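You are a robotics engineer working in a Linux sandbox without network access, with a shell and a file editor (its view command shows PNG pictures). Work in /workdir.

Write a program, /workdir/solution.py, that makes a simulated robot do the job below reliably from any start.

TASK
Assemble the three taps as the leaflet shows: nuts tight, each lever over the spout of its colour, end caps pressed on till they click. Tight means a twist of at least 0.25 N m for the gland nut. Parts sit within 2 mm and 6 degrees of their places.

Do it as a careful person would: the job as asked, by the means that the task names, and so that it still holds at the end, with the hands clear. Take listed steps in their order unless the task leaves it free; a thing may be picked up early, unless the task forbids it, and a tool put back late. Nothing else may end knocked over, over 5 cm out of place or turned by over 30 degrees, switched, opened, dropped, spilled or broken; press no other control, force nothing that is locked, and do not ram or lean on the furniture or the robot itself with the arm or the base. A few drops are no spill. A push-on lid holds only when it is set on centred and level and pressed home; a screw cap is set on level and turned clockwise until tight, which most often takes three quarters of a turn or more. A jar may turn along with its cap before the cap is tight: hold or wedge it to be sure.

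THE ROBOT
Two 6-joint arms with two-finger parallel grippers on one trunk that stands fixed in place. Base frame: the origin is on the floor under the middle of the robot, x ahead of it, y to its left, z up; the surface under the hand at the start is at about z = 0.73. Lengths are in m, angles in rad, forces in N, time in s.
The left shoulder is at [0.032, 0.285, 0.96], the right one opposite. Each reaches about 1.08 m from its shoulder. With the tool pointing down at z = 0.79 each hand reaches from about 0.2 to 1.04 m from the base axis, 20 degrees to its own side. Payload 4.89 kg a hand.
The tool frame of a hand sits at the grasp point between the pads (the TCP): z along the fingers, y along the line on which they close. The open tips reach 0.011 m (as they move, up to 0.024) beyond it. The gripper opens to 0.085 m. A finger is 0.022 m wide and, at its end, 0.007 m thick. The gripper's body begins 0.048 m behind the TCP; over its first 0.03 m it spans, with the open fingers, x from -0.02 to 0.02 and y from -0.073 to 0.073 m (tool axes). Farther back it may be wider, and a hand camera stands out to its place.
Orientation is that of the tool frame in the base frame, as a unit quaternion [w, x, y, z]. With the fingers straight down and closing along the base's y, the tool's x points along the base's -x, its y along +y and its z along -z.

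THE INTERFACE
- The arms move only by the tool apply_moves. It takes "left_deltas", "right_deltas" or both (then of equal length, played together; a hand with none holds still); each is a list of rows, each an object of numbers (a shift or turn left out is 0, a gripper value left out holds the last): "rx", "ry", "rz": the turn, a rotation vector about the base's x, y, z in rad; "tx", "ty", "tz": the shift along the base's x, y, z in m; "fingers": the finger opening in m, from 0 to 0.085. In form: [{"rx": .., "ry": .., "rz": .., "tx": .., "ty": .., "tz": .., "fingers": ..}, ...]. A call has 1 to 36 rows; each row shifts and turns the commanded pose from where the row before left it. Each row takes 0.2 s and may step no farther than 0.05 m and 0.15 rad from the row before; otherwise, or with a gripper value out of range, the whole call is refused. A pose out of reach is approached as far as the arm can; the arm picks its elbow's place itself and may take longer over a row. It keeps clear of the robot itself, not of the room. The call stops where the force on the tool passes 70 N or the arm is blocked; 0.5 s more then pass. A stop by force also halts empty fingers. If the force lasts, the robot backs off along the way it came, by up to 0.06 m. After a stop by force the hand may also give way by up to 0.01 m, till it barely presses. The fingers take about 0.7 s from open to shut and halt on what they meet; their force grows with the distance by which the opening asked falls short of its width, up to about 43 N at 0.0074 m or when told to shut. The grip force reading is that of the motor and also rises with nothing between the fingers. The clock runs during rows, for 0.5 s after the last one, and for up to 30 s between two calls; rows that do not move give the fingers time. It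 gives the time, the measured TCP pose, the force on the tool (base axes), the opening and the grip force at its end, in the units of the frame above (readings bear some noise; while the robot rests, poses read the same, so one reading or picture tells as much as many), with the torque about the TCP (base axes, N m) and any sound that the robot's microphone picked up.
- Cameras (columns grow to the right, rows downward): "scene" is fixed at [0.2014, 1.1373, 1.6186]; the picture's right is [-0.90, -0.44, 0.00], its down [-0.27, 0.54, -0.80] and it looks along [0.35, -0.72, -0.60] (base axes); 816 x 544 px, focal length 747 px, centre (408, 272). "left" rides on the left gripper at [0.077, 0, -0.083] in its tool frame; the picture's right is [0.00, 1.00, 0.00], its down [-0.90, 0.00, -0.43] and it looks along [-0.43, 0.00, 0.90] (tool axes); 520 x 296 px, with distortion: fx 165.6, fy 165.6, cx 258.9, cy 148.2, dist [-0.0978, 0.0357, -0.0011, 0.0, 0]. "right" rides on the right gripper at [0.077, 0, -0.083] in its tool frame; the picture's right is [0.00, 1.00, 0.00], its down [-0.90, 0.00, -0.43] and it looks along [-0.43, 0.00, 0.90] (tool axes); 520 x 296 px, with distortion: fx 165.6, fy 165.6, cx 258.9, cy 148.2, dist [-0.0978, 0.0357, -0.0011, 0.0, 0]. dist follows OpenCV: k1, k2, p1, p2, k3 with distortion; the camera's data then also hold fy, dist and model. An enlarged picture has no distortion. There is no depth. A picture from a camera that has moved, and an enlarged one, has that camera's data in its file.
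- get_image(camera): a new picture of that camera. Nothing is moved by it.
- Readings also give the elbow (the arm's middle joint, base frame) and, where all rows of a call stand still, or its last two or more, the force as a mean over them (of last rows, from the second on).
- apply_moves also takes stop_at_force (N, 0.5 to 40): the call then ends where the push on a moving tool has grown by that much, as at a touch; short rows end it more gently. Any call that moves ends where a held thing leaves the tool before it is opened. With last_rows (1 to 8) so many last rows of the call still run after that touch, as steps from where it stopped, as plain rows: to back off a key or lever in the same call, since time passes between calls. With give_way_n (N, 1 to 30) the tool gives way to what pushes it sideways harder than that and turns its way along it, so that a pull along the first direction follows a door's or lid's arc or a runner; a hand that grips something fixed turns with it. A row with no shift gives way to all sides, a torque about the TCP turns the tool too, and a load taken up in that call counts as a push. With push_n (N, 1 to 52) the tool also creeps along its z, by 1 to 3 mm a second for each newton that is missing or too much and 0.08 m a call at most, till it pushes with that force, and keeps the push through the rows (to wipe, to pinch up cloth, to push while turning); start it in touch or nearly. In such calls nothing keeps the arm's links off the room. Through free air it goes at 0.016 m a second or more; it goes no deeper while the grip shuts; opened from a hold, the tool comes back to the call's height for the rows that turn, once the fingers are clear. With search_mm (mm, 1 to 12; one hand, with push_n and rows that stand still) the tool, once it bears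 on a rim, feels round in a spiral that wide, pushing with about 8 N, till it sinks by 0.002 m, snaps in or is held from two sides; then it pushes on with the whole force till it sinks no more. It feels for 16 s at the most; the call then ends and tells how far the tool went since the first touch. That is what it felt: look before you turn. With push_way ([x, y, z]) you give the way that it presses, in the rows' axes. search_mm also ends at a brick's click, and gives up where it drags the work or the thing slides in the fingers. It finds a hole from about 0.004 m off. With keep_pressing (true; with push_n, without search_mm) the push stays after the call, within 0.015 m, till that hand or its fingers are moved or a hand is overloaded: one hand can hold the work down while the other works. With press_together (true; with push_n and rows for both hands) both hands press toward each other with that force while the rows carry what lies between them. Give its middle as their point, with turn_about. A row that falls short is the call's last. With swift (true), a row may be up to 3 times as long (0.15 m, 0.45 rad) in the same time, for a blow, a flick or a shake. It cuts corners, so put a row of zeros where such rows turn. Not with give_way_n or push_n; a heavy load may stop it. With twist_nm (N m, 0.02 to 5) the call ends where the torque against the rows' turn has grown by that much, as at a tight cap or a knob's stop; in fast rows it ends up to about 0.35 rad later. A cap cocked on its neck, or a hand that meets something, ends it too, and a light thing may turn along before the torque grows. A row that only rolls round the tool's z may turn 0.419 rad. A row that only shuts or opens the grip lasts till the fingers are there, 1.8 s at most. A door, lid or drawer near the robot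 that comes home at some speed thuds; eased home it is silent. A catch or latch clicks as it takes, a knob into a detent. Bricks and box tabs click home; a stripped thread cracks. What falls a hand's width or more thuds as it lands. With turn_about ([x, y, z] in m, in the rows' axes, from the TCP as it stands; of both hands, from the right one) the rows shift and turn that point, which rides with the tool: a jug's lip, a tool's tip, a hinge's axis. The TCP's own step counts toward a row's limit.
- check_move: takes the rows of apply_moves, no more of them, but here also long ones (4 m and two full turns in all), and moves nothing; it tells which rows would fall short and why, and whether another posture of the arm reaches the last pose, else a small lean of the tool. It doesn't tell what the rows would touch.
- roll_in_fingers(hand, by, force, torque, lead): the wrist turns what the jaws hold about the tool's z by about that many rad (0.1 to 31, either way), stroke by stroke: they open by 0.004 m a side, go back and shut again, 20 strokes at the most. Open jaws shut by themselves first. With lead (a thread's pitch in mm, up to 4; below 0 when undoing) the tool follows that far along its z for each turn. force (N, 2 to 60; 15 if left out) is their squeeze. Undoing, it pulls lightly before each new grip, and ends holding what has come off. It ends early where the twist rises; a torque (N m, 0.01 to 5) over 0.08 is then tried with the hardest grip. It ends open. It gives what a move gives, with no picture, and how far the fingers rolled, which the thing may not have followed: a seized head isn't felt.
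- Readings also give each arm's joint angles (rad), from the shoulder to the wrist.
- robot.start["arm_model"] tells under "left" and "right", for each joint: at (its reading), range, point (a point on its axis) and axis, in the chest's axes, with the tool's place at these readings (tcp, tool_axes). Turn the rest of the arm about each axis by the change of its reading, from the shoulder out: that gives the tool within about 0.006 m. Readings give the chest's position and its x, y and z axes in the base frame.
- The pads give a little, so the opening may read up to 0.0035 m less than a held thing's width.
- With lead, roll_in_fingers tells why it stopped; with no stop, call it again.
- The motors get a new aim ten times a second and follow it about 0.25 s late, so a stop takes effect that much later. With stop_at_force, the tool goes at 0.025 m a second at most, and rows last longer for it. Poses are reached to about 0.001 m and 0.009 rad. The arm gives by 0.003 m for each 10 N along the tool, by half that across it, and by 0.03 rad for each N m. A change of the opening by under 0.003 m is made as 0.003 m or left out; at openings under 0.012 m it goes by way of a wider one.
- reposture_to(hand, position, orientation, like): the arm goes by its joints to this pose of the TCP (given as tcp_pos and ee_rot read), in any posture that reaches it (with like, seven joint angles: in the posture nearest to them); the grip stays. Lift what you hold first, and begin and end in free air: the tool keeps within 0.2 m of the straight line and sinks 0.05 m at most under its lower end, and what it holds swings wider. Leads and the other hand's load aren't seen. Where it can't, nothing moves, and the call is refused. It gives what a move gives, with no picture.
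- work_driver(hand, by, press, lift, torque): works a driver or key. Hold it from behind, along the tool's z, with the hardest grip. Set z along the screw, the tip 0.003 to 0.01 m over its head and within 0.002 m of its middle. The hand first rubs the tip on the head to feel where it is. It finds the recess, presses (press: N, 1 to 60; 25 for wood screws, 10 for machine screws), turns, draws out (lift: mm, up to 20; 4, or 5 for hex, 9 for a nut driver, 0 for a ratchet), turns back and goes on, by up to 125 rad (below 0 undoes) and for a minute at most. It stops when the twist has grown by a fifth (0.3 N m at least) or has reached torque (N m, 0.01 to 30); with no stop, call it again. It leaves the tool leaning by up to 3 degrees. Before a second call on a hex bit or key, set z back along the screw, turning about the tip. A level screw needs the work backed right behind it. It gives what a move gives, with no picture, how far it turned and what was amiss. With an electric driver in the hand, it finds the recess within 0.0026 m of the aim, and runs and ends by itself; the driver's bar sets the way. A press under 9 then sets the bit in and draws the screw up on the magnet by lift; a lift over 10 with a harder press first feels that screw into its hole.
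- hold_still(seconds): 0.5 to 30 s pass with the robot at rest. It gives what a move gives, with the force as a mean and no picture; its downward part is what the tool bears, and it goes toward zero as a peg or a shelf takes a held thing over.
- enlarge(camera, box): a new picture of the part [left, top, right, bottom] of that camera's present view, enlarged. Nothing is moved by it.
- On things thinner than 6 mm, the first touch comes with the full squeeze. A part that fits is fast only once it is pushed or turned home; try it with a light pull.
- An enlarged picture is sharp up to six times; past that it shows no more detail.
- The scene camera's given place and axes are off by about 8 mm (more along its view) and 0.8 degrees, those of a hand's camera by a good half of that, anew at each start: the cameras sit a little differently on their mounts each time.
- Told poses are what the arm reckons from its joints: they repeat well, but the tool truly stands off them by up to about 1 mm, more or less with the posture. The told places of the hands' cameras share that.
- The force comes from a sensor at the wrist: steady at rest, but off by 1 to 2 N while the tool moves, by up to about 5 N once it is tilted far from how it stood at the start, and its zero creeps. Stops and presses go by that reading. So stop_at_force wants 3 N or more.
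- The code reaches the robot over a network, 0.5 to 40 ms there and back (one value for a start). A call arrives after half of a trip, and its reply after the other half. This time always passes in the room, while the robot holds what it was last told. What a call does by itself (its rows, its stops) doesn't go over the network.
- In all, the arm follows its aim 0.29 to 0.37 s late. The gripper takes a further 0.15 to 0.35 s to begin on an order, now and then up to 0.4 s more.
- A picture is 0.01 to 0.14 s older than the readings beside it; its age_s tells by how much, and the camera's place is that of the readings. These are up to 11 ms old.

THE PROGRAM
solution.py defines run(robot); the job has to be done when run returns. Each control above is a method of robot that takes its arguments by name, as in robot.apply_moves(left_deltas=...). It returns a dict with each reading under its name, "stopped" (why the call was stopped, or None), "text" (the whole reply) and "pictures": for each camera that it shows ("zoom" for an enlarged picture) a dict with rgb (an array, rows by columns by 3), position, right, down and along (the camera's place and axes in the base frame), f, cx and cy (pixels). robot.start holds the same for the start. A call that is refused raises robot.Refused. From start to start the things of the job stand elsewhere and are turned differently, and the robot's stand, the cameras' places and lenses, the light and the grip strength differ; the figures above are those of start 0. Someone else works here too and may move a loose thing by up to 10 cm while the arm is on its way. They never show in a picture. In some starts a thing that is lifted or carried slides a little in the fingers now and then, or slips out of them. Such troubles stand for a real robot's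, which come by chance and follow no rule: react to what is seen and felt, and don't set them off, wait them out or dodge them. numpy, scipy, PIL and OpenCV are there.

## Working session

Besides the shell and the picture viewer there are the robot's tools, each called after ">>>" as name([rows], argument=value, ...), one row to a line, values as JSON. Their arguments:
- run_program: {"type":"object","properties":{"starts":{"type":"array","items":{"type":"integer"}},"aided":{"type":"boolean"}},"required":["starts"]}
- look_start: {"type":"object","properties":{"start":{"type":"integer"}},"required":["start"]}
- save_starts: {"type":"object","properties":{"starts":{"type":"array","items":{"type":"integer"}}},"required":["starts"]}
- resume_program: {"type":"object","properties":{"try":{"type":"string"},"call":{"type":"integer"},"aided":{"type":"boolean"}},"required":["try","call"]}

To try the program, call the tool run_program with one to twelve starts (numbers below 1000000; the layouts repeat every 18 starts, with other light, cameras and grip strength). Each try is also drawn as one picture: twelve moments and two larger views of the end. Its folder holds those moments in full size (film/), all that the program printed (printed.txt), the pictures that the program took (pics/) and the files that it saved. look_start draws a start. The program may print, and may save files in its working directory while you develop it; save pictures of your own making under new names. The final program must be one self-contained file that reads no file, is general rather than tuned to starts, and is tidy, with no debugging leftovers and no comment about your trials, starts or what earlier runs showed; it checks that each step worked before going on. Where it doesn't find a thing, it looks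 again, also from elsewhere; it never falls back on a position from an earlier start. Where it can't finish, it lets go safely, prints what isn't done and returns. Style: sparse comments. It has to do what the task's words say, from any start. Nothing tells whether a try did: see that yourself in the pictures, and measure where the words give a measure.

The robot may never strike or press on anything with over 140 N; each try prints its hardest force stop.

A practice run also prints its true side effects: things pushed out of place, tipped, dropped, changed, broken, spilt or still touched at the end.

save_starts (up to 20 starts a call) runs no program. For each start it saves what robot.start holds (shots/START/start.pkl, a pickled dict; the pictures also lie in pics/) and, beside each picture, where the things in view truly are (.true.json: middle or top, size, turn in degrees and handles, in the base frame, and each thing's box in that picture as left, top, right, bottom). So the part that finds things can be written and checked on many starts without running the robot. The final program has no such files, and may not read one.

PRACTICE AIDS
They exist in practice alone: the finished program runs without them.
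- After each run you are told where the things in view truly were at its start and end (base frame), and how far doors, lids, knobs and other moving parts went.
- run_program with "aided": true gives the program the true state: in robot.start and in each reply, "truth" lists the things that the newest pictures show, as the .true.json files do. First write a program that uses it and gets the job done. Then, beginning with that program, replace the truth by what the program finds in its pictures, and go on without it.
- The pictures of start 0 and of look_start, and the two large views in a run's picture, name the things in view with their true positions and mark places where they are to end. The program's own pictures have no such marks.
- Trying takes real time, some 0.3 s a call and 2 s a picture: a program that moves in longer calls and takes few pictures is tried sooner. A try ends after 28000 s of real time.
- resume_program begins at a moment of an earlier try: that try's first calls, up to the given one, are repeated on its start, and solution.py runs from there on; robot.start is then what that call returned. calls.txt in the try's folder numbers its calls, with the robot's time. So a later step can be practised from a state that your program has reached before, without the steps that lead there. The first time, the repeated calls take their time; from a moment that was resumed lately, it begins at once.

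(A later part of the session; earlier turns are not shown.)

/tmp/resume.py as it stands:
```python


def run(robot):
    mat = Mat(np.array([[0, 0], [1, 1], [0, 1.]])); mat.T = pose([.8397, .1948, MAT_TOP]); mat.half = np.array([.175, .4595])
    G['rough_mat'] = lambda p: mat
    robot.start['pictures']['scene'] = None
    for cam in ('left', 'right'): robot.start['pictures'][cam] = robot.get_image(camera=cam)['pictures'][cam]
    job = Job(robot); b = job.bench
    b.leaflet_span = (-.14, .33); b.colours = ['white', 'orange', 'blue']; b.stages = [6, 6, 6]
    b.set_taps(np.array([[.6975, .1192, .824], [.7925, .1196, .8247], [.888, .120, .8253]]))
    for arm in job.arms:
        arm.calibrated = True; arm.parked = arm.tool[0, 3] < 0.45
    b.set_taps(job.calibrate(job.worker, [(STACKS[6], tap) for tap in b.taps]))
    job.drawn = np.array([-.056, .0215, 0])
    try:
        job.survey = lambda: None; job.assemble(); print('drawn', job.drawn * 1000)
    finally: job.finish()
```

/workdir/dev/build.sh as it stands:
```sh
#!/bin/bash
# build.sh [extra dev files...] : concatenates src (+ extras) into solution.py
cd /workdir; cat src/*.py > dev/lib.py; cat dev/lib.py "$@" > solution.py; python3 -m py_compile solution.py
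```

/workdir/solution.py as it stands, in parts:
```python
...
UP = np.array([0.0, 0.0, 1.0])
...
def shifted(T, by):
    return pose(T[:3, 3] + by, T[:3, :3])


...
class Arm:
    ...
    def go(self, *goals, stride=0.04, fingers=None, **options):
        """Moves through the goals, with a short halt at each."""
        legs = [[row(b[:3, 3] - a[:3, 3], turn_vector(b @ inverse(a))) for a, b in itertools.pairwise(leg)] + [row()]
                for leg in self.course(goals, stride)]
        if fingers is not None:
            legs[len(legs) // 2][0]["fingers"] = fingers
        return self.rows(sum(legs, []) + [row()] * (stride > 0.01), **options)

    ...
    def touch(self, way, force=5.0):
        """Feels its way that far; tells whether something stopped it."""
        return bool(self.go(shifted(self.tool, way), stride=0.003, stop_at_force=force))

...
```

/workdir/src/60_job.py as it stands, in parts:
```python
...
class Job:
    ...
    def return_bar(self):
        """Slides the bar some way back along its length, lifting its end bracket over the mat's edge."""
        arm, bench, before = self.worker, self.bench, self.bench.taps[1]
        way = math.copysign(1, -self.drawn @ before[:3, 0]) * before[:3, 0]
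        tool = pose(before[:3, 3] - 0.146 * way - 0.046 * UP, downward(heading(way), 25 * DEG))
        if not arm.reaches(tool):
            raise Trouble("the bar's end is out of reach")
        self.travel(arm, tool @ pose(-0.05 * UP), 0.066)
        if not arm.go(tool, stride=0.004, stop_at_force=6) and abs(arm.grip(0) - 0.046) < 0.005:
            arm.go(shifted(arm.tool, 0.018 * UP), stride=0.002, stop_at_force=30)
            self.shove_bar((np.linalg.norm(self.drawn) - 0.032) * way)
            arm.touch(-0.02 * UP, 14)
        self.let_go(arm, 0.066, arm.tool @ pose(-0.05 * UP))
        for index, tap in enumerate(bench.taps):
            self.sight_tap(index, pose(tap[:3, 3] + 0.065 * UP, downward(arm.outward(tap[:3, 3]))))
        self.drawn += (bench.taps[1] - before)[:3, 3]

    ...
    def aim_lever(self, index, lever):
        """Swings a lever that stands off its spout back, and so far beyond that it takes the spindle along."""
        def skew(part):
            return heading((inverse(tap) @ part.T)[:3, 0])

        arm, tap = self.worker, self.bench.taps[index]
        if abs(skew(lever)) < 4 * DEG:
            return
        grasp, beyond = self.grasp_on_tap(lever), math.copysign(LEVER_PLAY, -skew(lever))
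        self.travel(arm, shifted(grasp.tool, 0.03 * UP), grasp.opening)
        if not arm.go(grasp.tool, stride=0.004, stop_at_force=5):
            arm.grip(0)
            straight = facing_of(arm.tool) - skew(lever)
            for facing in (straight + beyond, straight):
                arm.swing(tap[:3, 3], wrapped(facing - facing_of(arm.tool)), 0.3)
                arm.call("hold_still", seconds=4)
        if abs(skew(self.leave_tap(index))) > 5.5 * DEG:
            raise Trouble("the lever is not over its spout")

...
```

```bash
cd /workdir && python - <<'E'
import sys; sys.path.insert(0,'/tmp'); from sub import sub
sub('60_job.py',("arm.touch(-0.02 * UP, 14)","arm.go(shifted(arm.tool, -0.015 * UP), stride=0.002, stop_at_force=30)"),
("(np.linalg.norm(self.drawn) - 0.032)","(np.linalg.norm(self.drawn) - 0.033)"))
E
dev/build.sh dev/trace.py /tmp/resume.py; sed -i 's/if abs(skew(lever)) < 4 \* DEG:/if abs(skew(lever)) < 0 * DEG:/' solution.py; grep -n "skew(lever)) <" solution.py src/60_job.py
```

```text
solution.py:2060:        if abs(skew(lever)) < 0 * DEG:
src/60_job.py:589:        if abs(skew(lever)) < 4 * DEG:
```

>>> resume_program(try="046_start366", call=741)

```text
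start 366: the program ran to its end; ended at 1807 s after 85 calls; force stops 0; side effects: none; picture: runs/051_start366/film.png
truly, at the start (base frame, m): tap bar middle [0.849, 0.084, 0.782], turned -3.0 degrees; tap cartridge middle [0.823, 0.355, 0.774], turned -17.0 degrees; sealing ring middle [0.978, 0.402, 0.742], turned -148.0 degrees; chrome collar middle [0.937, -0.021, 0.743], turned -91.0 degrees; white lever middle [0.796, -0.116, 0.745], turned -125.0 degrees; tap cartridge middle [1.007, 0.578, 0.774], turned 88.0 degrees; sealing ring middle [0.861, 0.632, 0.742], turned -145.0 degrees; chrome collar middle [0.873, -0.088, 0.743], turned -100.0 degrees; orange lever middle [0.918, -0.229, 0.745], turned -4.0 degrees; tap cartridge middle [0.918, 0.533, 0.774], turned 27.0 degrees; sealing ring middle [0.866, 0.546, 0.742], turned 76.0 degrees; chrome collar middle [1.014, -0.081, 0.743], turned -111.0 degrees; blue lever middle [0.904, 0.215, 0.745], turned 170.0 degrees; gland nut middle [0.766, 0.287, 0.748], turned 65.0 degrees; end cap middle [0.688, 0.198, 0.743], turned 173.0 degrees; gland nut middle [0.713, 0.476, 0.748], turned -48.0 degrees
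truly, at the end (base frame, m): tap bar middle [0.812, 0.105, 0.782], turned 0.0 degrees; chrome collar middle [0.811, 0.12, 0.843], turned -103.0 degrees; white lever middle [0.718, 0.102, 0.857], turned 2.0 degrees; chrome collar middle [0.716, 0.121, 0.843], turned -90.0 degrees; orange lever middle [0.812, 0.101, 0.857], turned 1.0 degrees; chrome collar middle [0.907, 0.12, 0.843], turned -90.0 degrees; blue lever middle [0.908, 0.1, 0.857], turned 0.0 degrees; gland nut middle [0.907, 0.12, 0.828], turned -2.0 degrees; end cap middle [0.717, 0.121, 0.87], turned -142.0 degrees; gland nut middle [0.717, 0.121, 0.828], turned -136.0 degrees; end cap middle [0.812, 0.12, 0.87], turned -14.0 degrees; gland nut middle [0.812, 0.12, 0.828], turned 72.0 degrees; end cap middle [0.907, 0.12, 0.87], turned 164.0 degrees
drawn [-36.2  22.    0. ]
```

```bash
cd /workdir; cat runs/051_start366/trace.txt | cut -c1-250
```

```text
  1667 calibrated left [ 0.3  0.4  9.9 -6.7 -5.6 -6. ] [697.3 121.4 823.  792.6 121.5 823.9 888.  121.5 824. ]
  1688     {'stop_at_force': 6} tcp [646.1 121.6 777. ] F [-0.9 -0.8  0.5] o 65.6 g 0 
  1690     {'fingers': 0.0} tcp [645.8 119.7 777.5] F [-1.7 -5.8  1.6] o 46.0 g 40 
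  1692     {'stop_at_force': 30} tcp [647.4 122.3 791.8] F [  7.3  -1.5 -19.8] o 46.0 g 40 
  1695     {'stop_at_force': 40} tcp [665.8 121.8 793.1] F [-17.2  -0.6 -15.7] o 46.0 g 39 
  1698     {'stop_at_force': 30} tcp [665.5 121.5 780.5] F [-17.1  -3.3 -10.6] o 46.0 g 40 
  1700     {'fingers': 0.066} tcp [665.6 121.7 780.6] F [-0.7  0.2  0.6] o 65.6 g 0 
  1705   tap True off [2.  1.4 0.2] rot [ 0.   0.  -1.2] score 0.73
  1707   tap True off [1.4 1.  0. ] rot [ 0.   0.  -2.9] score 0.72
  1710   tap True off [1.3 0.1 0.1] rot [ 0.   0.  -2.3] score 0.71
  1714   seated 2 off [-1.   0.3  1.8] rot [ 1.  -0.7 -0.5] s1.00 through 0.18
  1721     {'stop_at_force': 5} tcp [717.2 121.8 874.7] F [0.  0.1 0.4] o 39.6 g 0 
  1722     {'fingers': 0.0} tcp [717.  121.8 874.8] F [-0.8 -0.2  0.4] o 27.2 g 40 
  1725     {'turn_about': [0.0007203391820496119, 0.0004214804664060545, -0.05178812762176965], 'twist_nm': 0.3} tcp [716.3 121.9 874.9] F [-3.1  2.4  0.9] o 27.2 g 40 
  1729     {'seconds': 4} tcp [716.4 121.9 874.9] F [-3.   2.3  1. ] o 27.2 g 40 
  1732     {'turn_about': [0.0013203391820495458, 0.00032148046640606553, -0.05188812762176964], 'twist_nm': 0.3} tcp [716.6 122.  875. ] F [-0.7 -0.8  0.1] o 27.2 g 40 
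  1736     {'seconds': 4} tcp [716.6 122.  875. ] F [-0.6 -0.8  0. ] o 27.2 g 40 
  1738     {'fingers': 0.04} tcp [716.6 122.  875. ] F [-0.4 -0.7  0.2] o 39.6 g 0 
  1739   seated 1 off [-0.4 -0.1  1. ] rot [0.8 0.3 1.6] s1.01 through -0.14
  1744   seated 2 off [-0.3  0.1  1.2] rot [ 1.4 -0.4 -2.2] s1.00 through 0.13
  1751     {'stop_at_force': 5} tcp [811.9 121.1 876. ] F [-0.5 -0.4  0.1] o 39.6 g 0 
  1753     {'fingers': 0.0} tcp [811.8 121.1 876.1] F [-1.1 -0.2  0.2] o 27.2 g 40 
  1756     {'turn_about': [0.0005586293063870595, 0.0008240197998626297, -0.05222052597666271], 'twist_nm': 0.3} tcp [811.6 121.2 876. ] F [-4.6 -0.4  1.6] o 27.2 g 40 
  1760     {'seconds': 4} tcp [811.7 121.2 876. ] F [-4.  -0.4  1.1] o 27.2 g 40 
  1763     {'turn_about': [0.0006586293063870485, 0.0007240197998626269, -0.052120525976662724], 'twist_nm': 0.3} tcp [811.9 121.3 876.1] F [0.  0.  0.5] o 27.2 g 40 
  1767     {'seconds': 4} tcp [811.9 121.3 876.2] F [-0.1 -0.3  0.4] o 27.2 g 40 
  1769     {'fingers': 0.04} tcp [811.9 121.3 876.2] F [-0.1 -0.2  0.7] o 39.6 g 0 
  1770   seated 1 off [ 0.1 -0.   0.6] rot [1.  0.1 0.7] s1.07 through -0.09
  1774   seated 1 off [ 0.  -0.1  0.1] rot [ 0.7 -0.  -1.6] s0.99 through -0.11
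  1781     {'stop_at_force': 5} tcp [907.5 120.7 874.5] F [ 0.  -0.3  0.4] o 39.6 g 0 
  1782     {'fingers': 0.0} tcp [907.2 120.8 874.5] F [-1.4  0.   0.1] o 27.2 g 40 
  1785     {'turn_about': [0.0005221445137156833, 0.0002496641724507864, -0.050500448374721674], 'twist_nm': 0.3} tcp [907.  120.7 874.8] F [-4.7  1.3  1.3] o 27.2 g 40 
  1790     {'seconds': 4} tcp [907.1 120.7 874.7] F [-4.2  1.   0.8] o 27.2 g 40 
  1793     {'turn_about': [0.0006221445137156723, 0.0003496641724507893, -0.05070044837472165], 'twist_nm': 0.3} tcp [907.4 120.5 874.6] F [-0.8 -0.3  0.2] o 27.2 g 40 
  1797     {'seconds': 4} tcp [907.4 120.5 874.6] F [-0.9 -0.3 -0.1] o 27.2 g 40 
  1798     {'fingers': 0.04} tcp [907.4 120.5 874.6] F [-0.4  0.   0.2] o 39.6 g 0 
  1800   seated 1 off [-0.  -0.1  0.7] rot [ 1.4  0.2 -0.3] s1.05 through -0.05
  1800 FINISH [6, 6, 6] real 253 cpu 36
```

```bash
cd /workdir && dev/build.sh && cp solution.py /tmp/solution_052.py && diff /tmp/solution_046.py solution.py; head -8 solution.py; awk 'length > 125 {print FILENAME": "FNR}' solution.py; grep -nE 'dbg|trace|pickle|truth' solution.py
```

```text
1478a1479
> BAR_LEEWAY = 0.048
1498a1500
>         self.drawn = np.zeros(3)
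1885a1888,1894
>     def shove_bar(self, shift):
>         """Moves the hand that grips the bar, and notes how far the bar has gone along."""
>         start = self.worker.tool
>         self.worker.go(shifted(start, shift), stride=0.003, stop_at_force=40)
>         moved = (self.worker.tool - start)[:3, 3] * [1, 1, 0]
>         self.bench.set_taps([tap[:3, 3] + moved for tap in self.bench.taps])
> 
1888c1897
<         arm, bench = self.worker, self.bench
---
>         arm, bench, before = self.worker, self.bench, self.bench.taps[1]
1896,1898c1905
<             start = arm.tool[:3, 3]
<             arm.go(shifted(arm.tool, shift), stride=0.003, stop_at_force=40)
<             bench.set_taps([tap[:3, 3] + (arm.tool[:3, 3] - start) * [1, 1, 0] for tap in bench.taps])
---
>             self.shove_bar(shift)
1900a1908
>         self.drawn += (bench.taps[1] - before)[:3, 3]
1923a1932,1948
>     def return_bar(self):
>         """Slides the bar some way back along its length, lifting its end bracket over the mat's edge."""
>         arm, bench, before = self.worker, self.bench, self.bench.taps[1]
>         way = math.copysign(1, -self.drawn @ before[:3, 0]) * before[:3, 0]
>         tool = pose(before[:3, 3] - 0.146 * way - 0.046 * UP, downward(heading(way), 25 * DEG))
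>         if not arm.reaches(tool):
>             raise Trouble("the bar's end is out of reach")
>         self.travel(arm, tool @ pose(-0.05 * UP), 0.066)
>         if not arm.go(tool, stride=0.004, stop_at_force=6) and abs(arm.grip(0) - 0.046) < 0.005:
>             arm.go(shifted(arm.tool, 0.018 * UP), stride=0.002, stop_at_force=30)
>             self.shove_bar((np.linalg.norm(self.drawn) - 0.033) * way)
>             arm.go(shifted(arm.tool, -0.015 * UP), stride=0.002, stop_at_force=30)
>         self.let_go(arm, 0.066, arm.tool @ pose(-0.05 * UP))
>         for index, tap in enumerate(bench.taps):
>             self.sight_tap(index, pose(tap[:3, 3] + 0.065 * UP, downward(arm.outward(tap[:3, 3]))))
>         self.drawn += (bench.taps[1] - before)[:3, 3]
> 
2047a2073,2084
>     def recheck_lever(self, index):
>         """Aims the lever of a finished tap anew, where it has swung."""
>         self.bench.stages[index] = KINDS.index(LEVERS)
>         try:
>             lever = self.examine_tap(index)
>             if lever is None:
>                 raise Trouble("the lever could not be checked")
>             self.aim_lever(index, lever)
>         except self.troubles as trouble:
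>             print(f"Tap {index + 1}: {trouble.args[0]}.")
>         self.bench.stages[index] = len(KINDS)
> 
2122a2160,2164
>         if min(bench.stages) == len(KINDS) and np.linalg.norm(self.drawn) > BAR_LEEWAY:
>             with contextlib.suppress(*self.troubles):
>                 self.return_bar()
>             for index in range(3):
>                 self.recheck_lever(index)
2132a2175,2176
>         if np.linalg.norm(self.drawn) > BAR_LEEWAY:
>             print("The bar is not back in its place.")
"""Assembles three taps: cartridges, sealing rings, gland nuts, collars, levers and end caps, in this order.

Things are found by fitting their edges to enlarged pictures from the hand cameras. Each part is measured where it
lies, in the hand and on its seat; what is dropped or moved is looked for again.
"""
import contextlib
import functools
import itertools
168:    def trace(self, shape, T):
208:    shown = [view.edginess(*view.trace(shape, T)[1:]) for view in views]
216:        points, uv, normals = view.trace(shape, T)
226:    _, uv, normals = view.trace(shape, T)
259:            points, uv, normals = view.trace(shape, T)
```

>>> run_program(starts=[372,373,374,375,376,377,384,402,420,381,383,387])

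```text
start 372: the program ran to its end; ended at 2262 s after 926 calls; force stops 0; side effects: none; picture: runs/052_start372/film.png
truly, at the start (base frame, m): tap bar middle [0.72, 0.164, 0.782], turned -90.0 degrees; tap cartridge middle [0.818, 0.263, 0.774], turned 130.0 degrees; sealing ring middle [0.829, 0.359, 0.742], turned -105.0 degrees; chrome collar middle [0.854, 0.087, 0.743], turned 156.0 degrees; white lever middle [0.709, -0.139, 0.745], turned -74.0 degrees; tap cartridge middle [0.954, 0.506, 0.742], turned 101.0 degrees; sealing ring middle [0.707, 0.399, 0.742], turned -127.0 degrees; chrome collar middle [0.713, -0.299, 0.742], turned 82.0 degrees; orange lever middle [0.635, -0.227, 0.745], turned -167.0 degrees; tap cartridge middle [0.794, 0.471, 0.774], turned 67.0 degrees; sealing ring middle [0.871, 0.305, 0.742], turned -31.0 degrees; chrome collar middle [0.837, -0.28, 0.743], turned 162.0 degrees; blue lever middle [0.848, 0.004, 0.745], turned -58.0 degrees; gland nut middle [0.57, 0.358, 0.748], turned -162.0 degrees; end cap middle [0.623, -0.006, 0.743], turned 75.0 degrees; gland nut middle [0.567, 0.291, 0.748], turned 179.0 degrees
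truly, at the end (base frame, m): tap bar middle [0.72, 0.164, 0.782], turned -90.0 degrees; tap cartridge middle [0.735, 0.165, 0.836], turned 86.0 degrees; sealing ring middle [0.735, 0.165, 0.83], turned -135.0 degrees; chrome collar middle [0.736, 0.07, 0.844], turned -30.0 degrees; white lever middle [0.716, 0.26, 0.857], turned -92.0 degrees; sealing ring middle [0.736, 0.26, 0.83], turned -123.0 degrees; chrome collar middle [0.735, 0.165, 0.843], turned 43.0 degrees; orange lever middle [0.716, 0.166, 0.857], turned -94.0 degrees; tap cartridge middle [0.735, 0.26, 0.836], turned 88.0 degrees; sealing ring middle [0.736, 0.07, 0.83], turned -65.0 degrees; chrome collar middle [0.735, 0.26, 0.843], turned -132.0 degrees; blue lever middle [0.716, 0.07, 0.857], turned -91.0 degrees; gland nut middle [0.735, 0.259, 0.828], turned -170.0 degrees; end cap middle [0.735, 0.26, 0.87], turned 147.0 degrees; gland nut middle [0.735, 0.164, 0.828], turned 109.0 degrees; end cap middle [0.735, 0.165, 0.87], turned -109.0 degrees

start 373: the program ran to its end; ended at 1455 s after 653 calls; force stops 0; side effects: none; picture: runs/052_start373/film.png
truly, at the start (base frame, m): tap bar middle [0.759, 0.239, 0.782], turned -96.0 degrees; tap cartridge middle [0.852, 0.449, 0.774], turned -120.0 degrees; sealing ring middle [0.742, 0.452, 0.742], turned 57.0 degrees; chrome collar middle [0.857, 0.021, 0.743], turned -134.0 degrees; white lever middle [0.729, -0.053, 0.745], turned 48.0 degrees; tap cartridge middle [0.727, 0.525, 0.774], turned 19.0 degrees; sealing ring middle [0.864, 0.524, 0.742], turned -90.0 degrees; chrome collar middle [0.836, -0.095, 0.743], turned 162.0 degrees; orange lever middle [0.847, -0.205, 0.745], turned 175.0 degrees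; tap cartridge middle [0.715, 0.589, 0.774], turned 31.0 degrees; sealing ring middle [0.686, 0.688, 0.742], turned -61.0 degrees; chrome collar middle [0.703, -0.195, 0.743], turned -14.0 degrees; blue lever middle [0.701, 0.025, 0.745], turned -90.0 degrees; gland nut middle [0.509, 0.259, 0.744], turned -96.0 degrees; end cap middle [0.619, 0.077, 0.743], turned 39.0 degrees; gland nut middle [0.545, 0.386, 0.748], turned -61.0 degrees
truly, at the end (base frame, m): tap bar middle [0.759, 0.239, 0.782], turned -96.0 degrees; tap cartridge middle [0.764, 0.142, 0.836], turned -94.0 degrees; sealing ring middle [0.785, 0.331, 0.83], turned 50.0 degrees; chrome collar middle [0.775, 0.236, 0.843], turned -110.0 degrees; white lever middle [0.765, 0.333, 0.857], turned -93.0 degrees; tap cartridge middle [0.785, 0.331, 0.836], turned 87.0 degrees; chrome collar middle [0.764, 0.143, 0.844], turned 175.0 degrees; orange lever middle [0.755, 0.239, 0.857], turned -97.0 degrees; tap cartridge middle [0.774, 0.237, 0.836], turned 83.0 degrees; sealing ring middle [0.775, 0.236, 0.83], turned -88.0 degrees; chrome collar middle [0.784, 0.331, 0.843], turned 10.0 degrees; blue lever middle [0.744, 0.144, 0.857], turned -94.0 degrees; gland nut middle [0.784, 0.332, 0.828], turned -160.0 degrees; end cap middle [0.785, 0.331, 0.87], turned 64.0 degrees; gland nut middle [0.774, 0.237, 0.828], turned -116.0 degrees; end cap middle [0.774, 0.237, 0.87], turned -51.0 degrees

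start 374: the program ran to its end; ended at 1361 s after 600 calls; force stops 0; side effects: none; picture: runs/052_start374/film.png
truly, at the start (base frame, m): tap bar middle [0.779, 0.196, 0.782], turned -89.0 degrees; tap cartridge middle [0.699, 0.388, 0.774], turned 170.0 degrees; sealing ring middle [0.872, 0.348, 0.742], turned 7.0 degrees; chrome collar middle [0.901, 0.208, 0.743], turned 11.0 degrees; white lever middle [0.758, -0.099, 0.745], turned -89.0 degrees; tap cartridge middle [0.893, 0.418, 0.774], turned 86.0 degrees; sealing ring middle [0.82, 0.48, 0.742], turned -151.0 degrees; chrome collar middle [0.94, -0.147, 0.743], turned 82.0 degrees; orange lever middle [0.718, -0.215, 0.745], turned 157.0 degrees; tap cartridge middle [0.928, 0.514, 0.774], turned 149.0 degrees; sealing ring middle [0.73, 0.472, 0.742], turned -37.0 degrees; chrome collar middle [0.801, -0.199, 0.743], turned -122.0 degrees; blue lever middle [0.757, -0.02, 0.745], turned -89.0 degrees; gland nut middle [0.682, 0.195, 0.748], turned 3.0 degrees; end cap middle [0.672, -0.004, 0.743], turned -103.0 degrees; gland nut middle [0.618, 0.66, 0.747], turned 99.0 degrees
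truly, at the end (base frame, m): tap bar middle [0.779, 0.196, 0.782], turned -89.0 degrees; tap cartridge middle [0.792, 0.292, 0.836], turned 91.0 degrees; chrome collar middle [0.792, 0.292, 0.843], turned 41.0 degrees; white lever middle [0.773, 0.291, 0.857], turned -89.0 degrees; tap cartridge middle [0.794, 0.197, 0.836], turned 93.0 degrees; chrome collar middle [0.794, 0.102, 0.844], turned 139.0 degrees; orange lever middle [0.774, 0.195, 0.857], turned -87.0 degrees; tap cartridge middle [0.795, 0.102, 0.836], turned 94.0 degrees; chrome collar middle [0.793, 0.197, 0.843], turned -95.0 degrees; blue lever middle [0.775, 0.101, 0.857], turned -86.0 degrees; gland nut middle [0.794, 0.196, 0.828], turned -58.0 degrees; end cap middle [0.792, 0.292, 0.87], turned -54.0 degrees; gland nut middle [0.795, 0.101, 0.828], turned -8.0 degrees; end cap middle [0.795, 0.102, 0.87], turned -74.0 degrees; gland nut middle [0.792, 0.291, 0.828], turned -5.0 degrees; end cap middle [0.794, 0.197, 0.87], turned -82.0 degrees

start 375: the program ran to its end; ended at 1332 s after 610 calls; force stops 0; side effects: none; picture: runs/052_start375/film.png
truly, at the start (base frame, m): tap bar middle [0.672, 0.238, 0.782], turned 165.0 degrees; tap cartridge middle [0.775, 0.486, 0.774], turned -1.0 degrees; sealing ring middle [0.686, 0.418, 0.742], turned 167.0 degrees; chrome collar middle [0.82, 0.084, 0.743], turned 83.0 degrees; white lever middle [0.729, -0.08, 0.745], turned -86.0 degrees; tap cartridge middle [0.842, 0.631, 0.774], turned 65.0 degrees; sealing ring middle [0.77, 0.692, 0.742], turned -109.0 degrees; chrome collar middle [0.767, -0.169, 0.742], turned 71.0 degrees; orange lever middle [0.638, -0.127, 0.745], turned 63.0 degrees; tap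 cartridge middle [0.847, 0.714, 0.774], turned 132.0 degrees; sealing ring middle [0.72, 0.76, 0.741], turned -124.0 degrees; chrome collar middle [0.841, -0.077, 0.743], turned 99.0 degrees; blue lever middle [0.72, 0.088, 0.745], turned -35.0 degrees; gland nut middle [0.606, 0.577, 0.748], turned 15.0 degrees; end cap middle [0.619, 0.113, 0.743], turned 166.0 degrees; gland nut middle [0.633, 0.652, 0.748], turned 69.0 degrees
truly, at the end (base frame, m): tap bar middle [0.672, 0.239, 0.782], turned 165.0 degrees; sealing ring middle [0.761, 0.201, 0.83], turned 153.0 degrees; chrome collar middle [0.761, 0.201, 0.844], turned 99.0 degrees; white lever middle [0.765, 0.219, 0.857], turned 168.0 degrees; tap cartridge middle [0.669, 0.224, 0.836], turned -16.0 degrees; sealing ring middle [0.669, 0.225, 0.83], turned -161.0 degrees; chrome collar middle [0.577, 0.248, 0.843], turned 24.0 degrees; orange lever middle [0.674, 0.243, 0.857], turned 165.0 degrees; tap cartridge middle [0.577, 0.248, 0.836], turned 166.0 degrees; sealing ring middle [0.577, 0.248, 0.83], turned 130.0 degrees; chrome collar middle [0.669, 0.225, 0.843], turned 116.0 degrees; blue lever middle [0.582, 0.266, 0.857], turned 166.0 degrees; gland nut middle [0.669, 0.224, 0.828], turned -80.0 degrees; end cap middle [0.761, 0.201, 0.87], turned 178.0 degrees; gland nut middle [0.577, 0.248, 0.828], turned -28.0 degrees; end cap middle [0.669, 0.224, 0.87], turned 131.0 degrees

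start 376: the program ran to its end; ended at 1595 s after 684 calls; force stops 0; side effects: none; picture: runs/052_start376/film.png
truly, at the start (base frame, m): tap bar middle [0.823, 0.192, 0.782], turned -91.0 degrees; tap cartridge middle [0.951, 0.185, 0.774], turned -34.0 degrees; sealing ring middle [0.848, 0.398, 0.742], turned -149.0 degrees; chrome collar middle [0.746, -0.021, 0.743], turned -92.0 degrees; white lever middle [0.82, -0.112, 0.745], turned -66.0 degrees; tap cartridge middle [0.949, 0.481, 0.774], turned -129.0 degrees; sealing ring middle [0.863, 0.617, 0.742], turned 102.0 degrees; chrome collar middle [0.919, -0.127, 0.743], turned 3.0 degrees; orange lever middle [0.836, -0.249, 0.745], turned -151.0 degrees; tap cartridge middle [0.93, 0.586, 0.774], turned -57.0 degrees; sealing ring middle [0.745, 0.542, 0.742], turned -67.0 degrees; chrome collar middle [0.919, -0.218, 0.743], turned -113.0 degrees; blue lever middle [0.94, 0.037, 0.745], turned 94.0 degrees; gland nut middle [0.694, 0.177, 0.748], turned -156.0 degrees; end cap middle [0.688, -0.02, 0.743], turned -91.0 degrees; gland nut middle [0.672, 0.576, 0.748], turned -6.0 degrees
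truly, at the end (base frame, m): tap bar middle [0.823, 0.192, 0.782], turned -91.0 degrees; tap cartridge middle [0.836, 0.097, 0.836], turned -91.0 degrees; sealing ring middle [0.839, 0.191, 0.83], turned 162.0 degrees; chrome collar middle [0.84, 0.286, 0.844], turned -62.0 degrees; white lever middle [0.821, 0.286, 0.857], turned -89.0 degrees; tap cartridge middle [0.838, 0.192, 0.836], turned -90.0 degrees; sealing ring middle [0.836, 0.097, 0.83], turned 57.0 degrees; chrome collar middle [0.839, 0.192, 0.844], turned 27.0 degrees; orange lever middle [0.819, 0.192, 0.857], turned -89.0 degrees; sealing ring middle [0.841, 0.286, 0.83], turned -85.0 degrees; chrome collar middle [0.837, 0.097, 0.843], turned -104.0 degrees; blue lever middle [0.817, 0.097, 0.857], turned -91.0 degrees; gland nut middle [0.836, 0.097, 0.828], turned 127.0 degrees; end cap middle [0.84, 0.286, 0.87], turned -59.0 degrees; gland nut middle [0.838, 0.192, 0.828], turned -54.0 degrees; end cap middle [0.838, 0.192, 0.87], turned -76.0 degrees

start 377: the program ran to its end; ended at 1405 s after 609 calls; force stops 0; side effects: none; picture: runs/052_start377/film.png
truly, at the start (base frame, m): tap bar middle [0.799, 0.192, 0.782], turned -95.0 degrees; tap cartridge middle [0.907, 0.219, 0.774], turned -139.0 degrees; sealing ring middle [0.913, 0.281, 0.742], turned 23.0 degrees; chrome collar middle [0.914, 0.092, 0.743], turned -67.0 degrees; white lever middle [0.756, -0.085, 0.745], turned -49.0 degrees; tap cartridge middle [0.826, 0.651, 0.774], turned 44.0 degrees; sealing ring middle [0.773, 0.422, 0.742], turned -92.0 degrees; chrome collar middle [0.768, -0.273, 0.742], turned 12.0 degrees; orange lever middle [0.884, -0.238, 0.745], turned -49.0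 degrees; tap cartridge middle [0.862, 0.584, 0.774], turned -122.0 degrees; sealing ring middle [0.965, 0.352, 0.742], turned 13.0 degrees; chrome collar middle [0.91, -0.119, 0.743], turned -91.0 degrees; blue lever middle [0.758, -0.02, 0.745], turned -95.0 degrees; gland nut middle [0.683, 0.383, 0.748], turned 14.0 degrees; end cap middle [0.683, 0.062, 0.743], turned -13.0 degrees; gland nut middle [0.618, 0.442, 0.747], turned -79.0 degrees
truly, at the end (base frame, m): tap bar middle [0.8, 0.192, 0.782], turned -95.0 degrees; tap cartridge middle [0.807, 0.097, 0.836], turned -92.0 degrees; sealing ring middle [0.815, 0.19, 0.83], turned 62.0 degrees; chrome collar middle [0.822, 0.286, 0.843], turned -27.0 degrees; white lever middle [0.803, 0.286, 0.857], turned -92.0 degrees; tap cartridge middle [0.823, 0.285, 0.836], turned 88.0 degrees; sealing ring middle [0.823, 0.285, 0.83], turned -94.0 degrees; chrome collar middle [0.808, 0.097, 0.843], turned -26.0 degrees; orange lever middle [0.796, 0.192, 0.857], turned -92.0 degrees; tap cartridge middle [0.815, 0.191, 0.836], turned -92.0 degrees; sealing ring middle [0.808, 0.097, 0.83], turned -8.0 degrees; chrome collar middle [0.815, 0.192, 0.843], turned -44.0 degrees; blue lever middle [0.788, 0.098, 0.857], turned -92.0 degrees; gland nut middle [0.815, 0.191, 0.828], turned -28.0 degrees; end cap middle [0.823, 0.285, 0.87], turned -3.0 degrees; gland nut middle [0.822, 0.286, 0.828], turned -135.0 degrees

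start 384: the program ran to its end; ended at 1757 s after 785 calls; force stops 0; side effects: none; picture: runs/052_start384/film.png
truly, at the start (base frame, m): tap bar middle [0.849, 0.084, 0.782], turned -3.0 degrees; tap cartridge middle [0.823, 0.355, 0.774], turned -17.0 degrees; sealing ring middle [0.978, 0.402, 0.742], turned -148.0 degrees; chrome collar middle [0.937, -0.021, 0.743], turned -91.0 degrees; white lever middle [0.796, -0.116, 0.745], turned -125.0 degrees; tap cartridge middle [1.007, 0.578, 0.774], turned 88.0 degrees; sealing ring middle [0.861, 0.632, 0.742], turned -145.0 degrees; chrome collar middle [0.873, -0.088, 0.743], turned -100.0 degrees; orange lever middle [0.918, -0.229, 0.745], turned -4.0 degrees; tap cartridge middle [0.918, 0.533, 0.774], turned 27.0 degrees; sealing ring middle [0.866, 0.546, 0.742], turned 76.0 degrees; chrome collar middle [1.014, -0.081, 0.743], turned -111.0 degrees; blue lever middle [0.904, 0.215, 0.745], turned 170.0 degrees; gland nut middle [0.766, 0.287, 0.748], turned 65.0 degrees; end cap middle [0.688, 0.198, 0.743], turned 173.0 degrees; gland nut middle [0.713, 0.476, 0.748], turned -48.0 degrees
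truly, at the end (base frame, m): tap bar middle [0.812, 0.105, 0.782], turned 1.0 degrees; tap cartridge middle [0.717, 0.119, 0.836], turned 1.0 degrees; sealing ring middle [0.905, 0.122, 0.83], turned -179.0 degrees; chrome collar middle [0.81, 0.121, 0.844], turned -92.0 degrees; white lever middle [0.717, 0.099, 0.857], turned 0.0 degrees; sealing ring middle [0.812, 0.12, 0.83], turned 171.0 degrees; chrome collar middle [0.717, 0.12, 0.844], turned -89.0 degrees; orange lever middle [0.811, 0.101, 0.857], turned 0.0 degrees; sealing ring middle [0.716, 0.119, 0.83], turned 48.0 degrees; chrome collar middle [0.905, 0.122, 0.844], turned -90.0 degrees; blue lever middle [0.905, 0.102, 0.857], turned -1.0 degrees; gland nut middle [0.907, 0.121, 0.828], turned 71.0 degrees; end cap middle [0.717, 0.119, 0.87], turned -122.0 degrees; gland nut middle [0.717, 0.119, 0.828], turned -124.0 degrees; end cap middle [0.811, 0.12, 0.87], turned -22.0 degrees; gland nut middle [0.812, 0.12, 0.828], turned 146.0 degrees

start 402: the program ran to its end; ended at 1662 s after 767 calls; force stops 0; side effects: none; picture: runs/052_start402/film.png
truly, at the start (base frame, m): tap bar middle [0.849, 0.084, 0.782], turned -3.0 degrees; tap cartridge middle [0.823, 0.355, 0.774], turned -17.0 degrees; sealing ring middle [0.978, 0.402, 0.742], turned -148.0 degrees; chrome collar middle [0.937, -0.021, 0.743], turned -91.0 degrees; white lever middle [0.796, -0.116, 0.745], turned -125.0 degrees; tap cartridge middle [1.007, 0.578, 0.774], turned 88.0 degrees; sealing ring middle [0.861, 0.632, 0.742], turned -145.0 degrees; chrome collar middle [0.873, -0.088, 0.743], turned -100.0 degrees; orange lever middle [0.918, -0.229, 0.745], turned -4.0 degrees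; tap cartridge middle [0.918, 0.533, 0.774], turned 27.0 degrees; sealing ring middle [0.866, 0.546, 0.742], turned 76.0 degrees; chrome collar middle [1.014, -0.081, 0.743], turned -111.0 degrees; blue lever middle [0.904, 0.215, 0.745], turned 170.0 degrees; gland nut middle [0.766, 0.287, 0.748], turned 65.0 degrees; end cap middle [0.688, 0.198, 0.743], turned 173.0 degrees; gland nut middle [0.713, 0.476, 0.748], turned -48.0 degrees
truly, at the end (base frame, m): tap bar middle [0.814, 0.106, 0.782], turned 0.0 degrees; tap cartridge middle [0.719, 0.121, 0.836], turned 2.0 degrees; sealing ring middle [0.908, 0.123, 0.83], turned 178.0 degrees; chrome collar middle [0.813, 0.121, 0.844], turned -101.0 degrees; white lever middle [0.719, 0.102, 0.857], turned 1.0 degrees; sealing ring middle [0.814, 0.121, 0.83], turned 171.0 degrees; chrome collar middle [0.718, 0.121, 0.844], turned -90.0 degrees; orange lever middle [0.813, 0.102, 0.857], turned 1.0 degrees; chrome collar middle [0.908, 0.122, 0.844], turned -87.0 degrees; blue lever middle [0.908, 0.103, 0.857], turned -2.0 degrees; gland nut middle [0.909, 0.121, 0.828], turned 56.0 degrees; end cap middle [0.719, 0.121, 0.87], turned -141.0 degrees; gland nut middle [0.719, 0.12, 0.828], turned -61.0 degrees; end cap middle [0.814, 0.121, 0.87], turned -15.0 degrees; gland nut middle [0.814, 0.121, 0.828], turned 144.0 degrees; end cap middle [0.909, 0.122, 0.87], turned 167.0 degrees

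start 420: the program ran to its end; ended at 1786 s after 807 calls; force stops 0; side effects: none; picture: runs/052_start420/film.png
truly, at the start (base frame, m): tap bar middle [0.849, 0.084, 0.782], turned -3.0 degrees; tap cartridge middle [0.823, 0.355, 0.774], turned -17.0 degrees; sealing ring middle [0.978, 0.402, 0.742], turned -148.0 degrees; chrome collar middle [0.937, -0.021, 0.743], turned -91.0 degrees; white lever middle [0.796, -0.116, 0.745], turned -125.0 degrees; tap cartridge middle [1.007, 0.578, 0.774], turned 88.0 degrees; sealing ring middle [0.861, 0.632, 0.742], turned -145.0 degrees; chrome collar middle [0.873, -0.088, 0.743], turned -100.0 degrees; orange lever middle [0.918, -0.229, 0.745], turned -4.0 degrees; tap cartridge middle [0.918, 0.533, 0.774], turned 27.0 degrees; sealing ring middle [0.866, 0.546, 0.742], turned 76.0 degrees; chrome collar middle [1.014, -0.081, 0.743], turned -111.0 degrees; blue lever middle [0.904, 0.215, 0.745], turned 170.0 degrees; gland nut middle [0.766, 0.287, 0.748], turned 65.0 degrees; end cap middle [0.688, 0.198, 0.743], turned 173.0 degrees; gland nut middle [0.713, 0.476, 0.748], turned -48.0 degrees
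truly, at the end (base frame, m): tap bar middle [0.814, 0.106, 0.782], turned 0.0 degrees; tap cartridge middle [0.719, 0.122, 0.836], turned 2.0 degrees; sealing ring middle [0.909, 0.121, 0.83], turned 175.0 degrees; chrome collar middle [0.813, 0.122, 0.843], turned -94.0 degrees; white lever middle [0.72, 0.102, 0.857], turned 2.0 degrees; tap cartridge middle [0.908, 0.121, 0.836], turned -3.0 degrees; sealing ring middle [0.815, 0.121, 0.83], turned 165.0 degrees; chrome collar middle [0.719, 0.122, 0.843], turned -90.0 degrees; orange lever middle [0.813, 0.102, 0.857], turned -3.0 degrees; tap cartridge middle [0.814, 0.122, 0.836], turned 0.0 degrees; sealing ring middle [0.72, 0.122, 0.83], turned 42.0 degrees; chrome collar middle [0.908, 0.121, 0.844], turned -87.0 degrees; blue lever middle [0.909, 0.102, 0.857], turned 2.0 degrees; gland nut middle [0.909, 0.121, 0.828], turned -4.0 degrees; end cap middle [0.719, 0.121, 0.87], turned -142.0 degrees; gland nut middle [0.719, 0.121, 0.828], turned -146.0 degrees

start 381: the program ran to its end; ended at 1395 s after 603 calls; force stops 0; side effects: none; picture: runs/052_start381/film.png
truly, at the start (base frame, m): tap bar middle [0.725, 0.19, 0.782], turned -90.0 degrees; tap cartridge middle [0.846, 0.389, 0.774], turned -114.0 degrees; sealing ring middle [0.852, 0.295, 0.742], turned -88.0 degrees; chrome collar middle [0.827, -0.006, 0.743], turned -14.0 degrees; white lever middle [0.701, -0.105, 0.745], turned -90.0 degrees; tap cartridge middle [0.84, 0.456, 0.774], turned -147.0 degrees; sealing ring middle [0.749, 0.412, 0.742], turned -20.0 degrees; chrome collar middle [0.717, -0.269, 0.743], turned 1.0 degrees; orange lever middle [0.741, -0.197, 0.745], turned -30.0 degrees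; tap cartridge middle [0.783, 0.728, 0.742], turned -15.0 degrees; sealing ring middle [0.687, 0.589, 0.742], turned -147.0 degrees; chrome collar middle [0.808, -0.263, 0.743], turned 140.0 degrees; blue lever middle [0.851, 0.184, 0.745], turned 124.0 degrees; gland nut middle [0.506, 0.086, 0.74], turned -142.0 degrees; end cap middle [0.628, 0.007, 0.743], turned 93.0 degrees; gland nut middle [0.512, 0.31, 0.745], turned 16.0 degrees
truly, at the end (base frame, m): tap bar middle [0.725, 0.19, 0.782], turned -90.0 degrees; tap cartridge middle [0.74, 0.19, 0.836], turned -87.0 degrees; sealing ring middle [0.74, 0.094, 0.83], turned -92.0 degrees; chrome collar middle [0.74, 0.285, 0.843], turned 0.0 degrees; white lever middle [0.72, 0.284, 0.857], turned -87.0 degrees; chrome collar middle [0.74, 0.19, 0.843], turned 36.0 degrees; orange lever middle [0.721, 0.19, 0.857], turned -87.0 degrees; tap cartridge middle [0.74, 0.095, 0.836], turned -88.0 degrees; sealing ring middle [0.74, 0.284, 0.83], turned -162.0 degrees; chrome collar middle [0.74, 0.094, 0.843], turned 173.0 degrees; blue lever middle [0.721, 0.094, 0.857], turned -88.0 degrees; gland nut middle [0.74, 0.19, 0.828], turned 178.0 degrees; end cap middle [0.74, 0.285, 0.87], turned 137.0 degrees; gland nut middle [0.74, 0.095, 0.828], turned -82.0 degrees; end cap middle [0.74, 0.19, 0.87], turned -64.0 degrees; gland nut middle [0.74, 0.285, 0.828], turned -32.0 degrees

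start 383: the program ran to its end; ended at 1706 s after 709 calls; force stops 0; side effects: none; picture: runs/052_start383/film.png
truly, at the start (base frame, m): tap bar middle [0.825, 0.14, 0.782], turned -90.0 degrees; tap cartridge middle [0.807, 0.339, 0.774], turned 59.0 degrees; sealing ring middle [0.945, 0.124, 0.742], turned -66.0 degrees; chrome collar middle [0.938, -0.043, 0.743], turned -128.0 degrees; white lever middle [0.844, -0.157, 0.745], turned -5.0 degrees; tap cartridge middle [0.892, 0.477, 0.774], turned -86.0 degrees; sealing ring middle [0.914, 0.593, 0.742], turned -20.0 degrees; chrome collar middle [0.896, -0.323, 0.743], turned -152.0 degrees; orange lever middle [0.784, -0.226, 0.745], turned 167.0 degrees; tap cartridge middle [0.748, 0.494, 0.774], turned -91.0 degrees; sealing ring middle [0.908, 0.534, 0.742], turned 166.0 degrees; chrome collar middle [0.973, -0.176, 0.743], turned -25.0 degrees; blue lever middle [0.876, -0.077, 0.745], turned 9.0 degrees; gland nut middle [0.711, 0.305, 0.748], turned 119.0 degrees; end cap middle [0.695, -0.075, 0.743], turned -90.0 degrees; gland nut middle [0.638, 0.352, 0.748], turned 63.0 degrees
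truly, at the end (base frame, m): tap bar middle [0.825, 0.14, 0.782], turned -90.0 degrees; chrome collar middle [0.84, 0.235, 0.843], turned -88.0 degrees; white lever middle [0.821, 0.235, 0.857], turned -92.0 degrees; tap cartridge middle [0.84, 0.045, 0.836], turned -89.0 degrees; sealing ring middle [0.84, 0.14, 0.83], turned -68.0 degrees; chrome collar middle [0.84, 0.044, 0.843], turned 171.0 degrees; orange lever middle [0.821, 0.14, 0.857], turned -92.0 degrees; tap cartridge middle [0.84, 0.235, 0.836], turned -92.0 degrees; sealing ring middle [0.84, 0.234, 0.83], turned 142.0 degrees; chrome collar middle [0.84, 0.139, 0.844], turned 0.0 degrees; blue lever middle [0.821, 0.044, 0.857], turned -89.0 degrees; gland nut middle [0.84, 0.045, 0.828], turned 38.0 degrees; end cap middle [0.84, 0.235, 0.87], turned -45.0 degrees; gland nut middle [0.84, 0.235, 0.828], turned 28.0 degrees; end cap middle [0.84, 0.14, 0.87], turned -75.0 degrees; gland nut middle [0.84, 0.14, 0.828], turned -123.0 degrees

start 387: the program ran to its end; ended at 1475 s after 711 calls; force stops 0; side effects: none; picture: runs/052_start387/film.png
truly, at the start (base frame, m): tap bar middle [0.658, 0.361, 0.782], turned 82.0 degrees; tap cartridge middle [0.811, 0.322, 0.774], turned 92.0 degrees; sealing ring middle [0.772, 0.458, 0.742], turned 126.0 degrees; chrome collar middle [0.805, 0.025, 0.743], turned -90.0 degrees; white lever middle [0.724, -0.054, 0.745], turned -41.0 degrees; tap cartridge middle [0.778, 0.693, 0.774], turned 79.0 degrees; sealing ring middle [0.649, 0.641, 0.742], turned -34.0 degrees; chrome collar middle [0.821, -0.069, 0.743], turned -128.0 degrees; orange lever middle [0.652, -0.227, 0.743], turned 43.0 degrees; tap cartridge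 middle [0.949, 0.562, 0.742], turned -97.0 degrees; sealing ring middle [0.796, 0.63, 0.742], turned -86.0 degrees; chrome collar middle [0.868, 0.086, 0.743], turned -92.0 degrees; blue lever middle [0.721, 0.026, 0.745], turned -55.0 degrees; gland nut middle [0.513, 0.524, 0.745], turned 3.0 degrees; end cap middle [0.635, 0.11, 0.743], turned -167.0 degrees; gland nut middle [0.519, 0.609, 0.746], turned -48.0 degrees
truly, at the end (base frame, m): tap bar middle [0.658, 0.361, 0.782], turned 82.0 degrees; tap cartridge middle [0.631, 0.269, 0.836], turned 79.0 degrees; sealing ring middle [0.645, 0.363, 0.83], turned 83.0 degrees; chrome collar middle [0.63, 0.269, 0.843], turned -68.0 degrees; white lever middle [0.649, 0.264, 0.857], turned 78.0 degrees; tap cartridge middle [0.644, 0.363, 0.836], turned 84.0 degrees; sealing ring middle [0.631, 0.269, 0.83], turned -66.0 degrees; chrome collar middle [0.657, 0.458, 0.843], turned -91.0 degrees; orange lever middle [0.663, 0.361, 0.857], turned 85.0 degrees; sealing ring middle [0.657, 0.457, 0.83], turned -114.0 degrees; chrome collar middle [0.643, 0.363, 0.844], turned -69.0 degrees; blue lever middle [0.675, 0.455, 0.857], turned 83.0 degrees; gland nut middle [0.643, 0.363, 0.828], turned 10.0 degrees; end cap middle [0.631, 0.269, 0.87], turned -144.0 degrees; gland nut middle [0.656, 0.457, 0.828], turned -103.0 degrees; end cap middle [0.644, 0.363, 0.87], turned -64.0 degrees
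```

```bash
cd /workdir && cmp solution.py /tmp/solution_052.py && cmp solution.py runs/052_start372/solution.py && for d in runs/052_start*; do echo "== $d: printed $(wc -c < $d/printed.txt) bytes; hold_still $(grep -c hold_still $d/calls.txt); roll $(grep -c roll_in $d/calls.txt)"; cat $d/printed.txt; done
python - <<'E'
from PIL import Image, ImageDraw
import glob
ds=sorted(glob.glob('/workdir/runs/052_start*'))
W=Image.new('RGB',(4*500,3*440))
for i,d in enumerate(ds):
    f=sorted(glob.glob(d+'/film/*.png'))[-1]; im=Image.open(f).convert('RGB')
    if i==0: print(im.size)
    w,h=im.size
    im=im.crop((int(w*.17),0,int(w*.17)+int(h*500/440),h)).resize((500,440),Image.LANCZOS)
    ImageDraw.Draw(im).text((5,5),d[-3:],fill='yellow'); W.paste(im,(i%4*500,i//4*440))
W.save('/tmp/m.png')
E
```

```text
== runs/052_start372: printed 0 bytes; hold_still 6; roll 9
== runs/052_start373: printed 0 bytes; hold_still 0; roll 9
== runs/052_start374: printed 0 bytes; hold_still 0; roll 9
== runs/052_start375: printed 0 bytes; hold_still 0; roll 9
== runs/052_start376: printed 0 bytes; hold_still 0; roll 9
== runs/052_start377: printed 0 bytes; hold_still 0; roll 9
== runs/052_start381: printed 0 bytes; hold_still 0; roll 9
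== runs/052_start383: printed 0 bytes; hold_still 0; roll 9
== runs/052_start384: printed 0 bytes; hold_still 0; roll 9
== runs/052_start387: printed 0 bytes; hold_still 0; roll 9
== runs/052_start402: printed 0 bytes; hold_still 0; roll 9
== runs/052_start420: printed 0 bytes; hold_still 2; roll 9
(640, 400)
```

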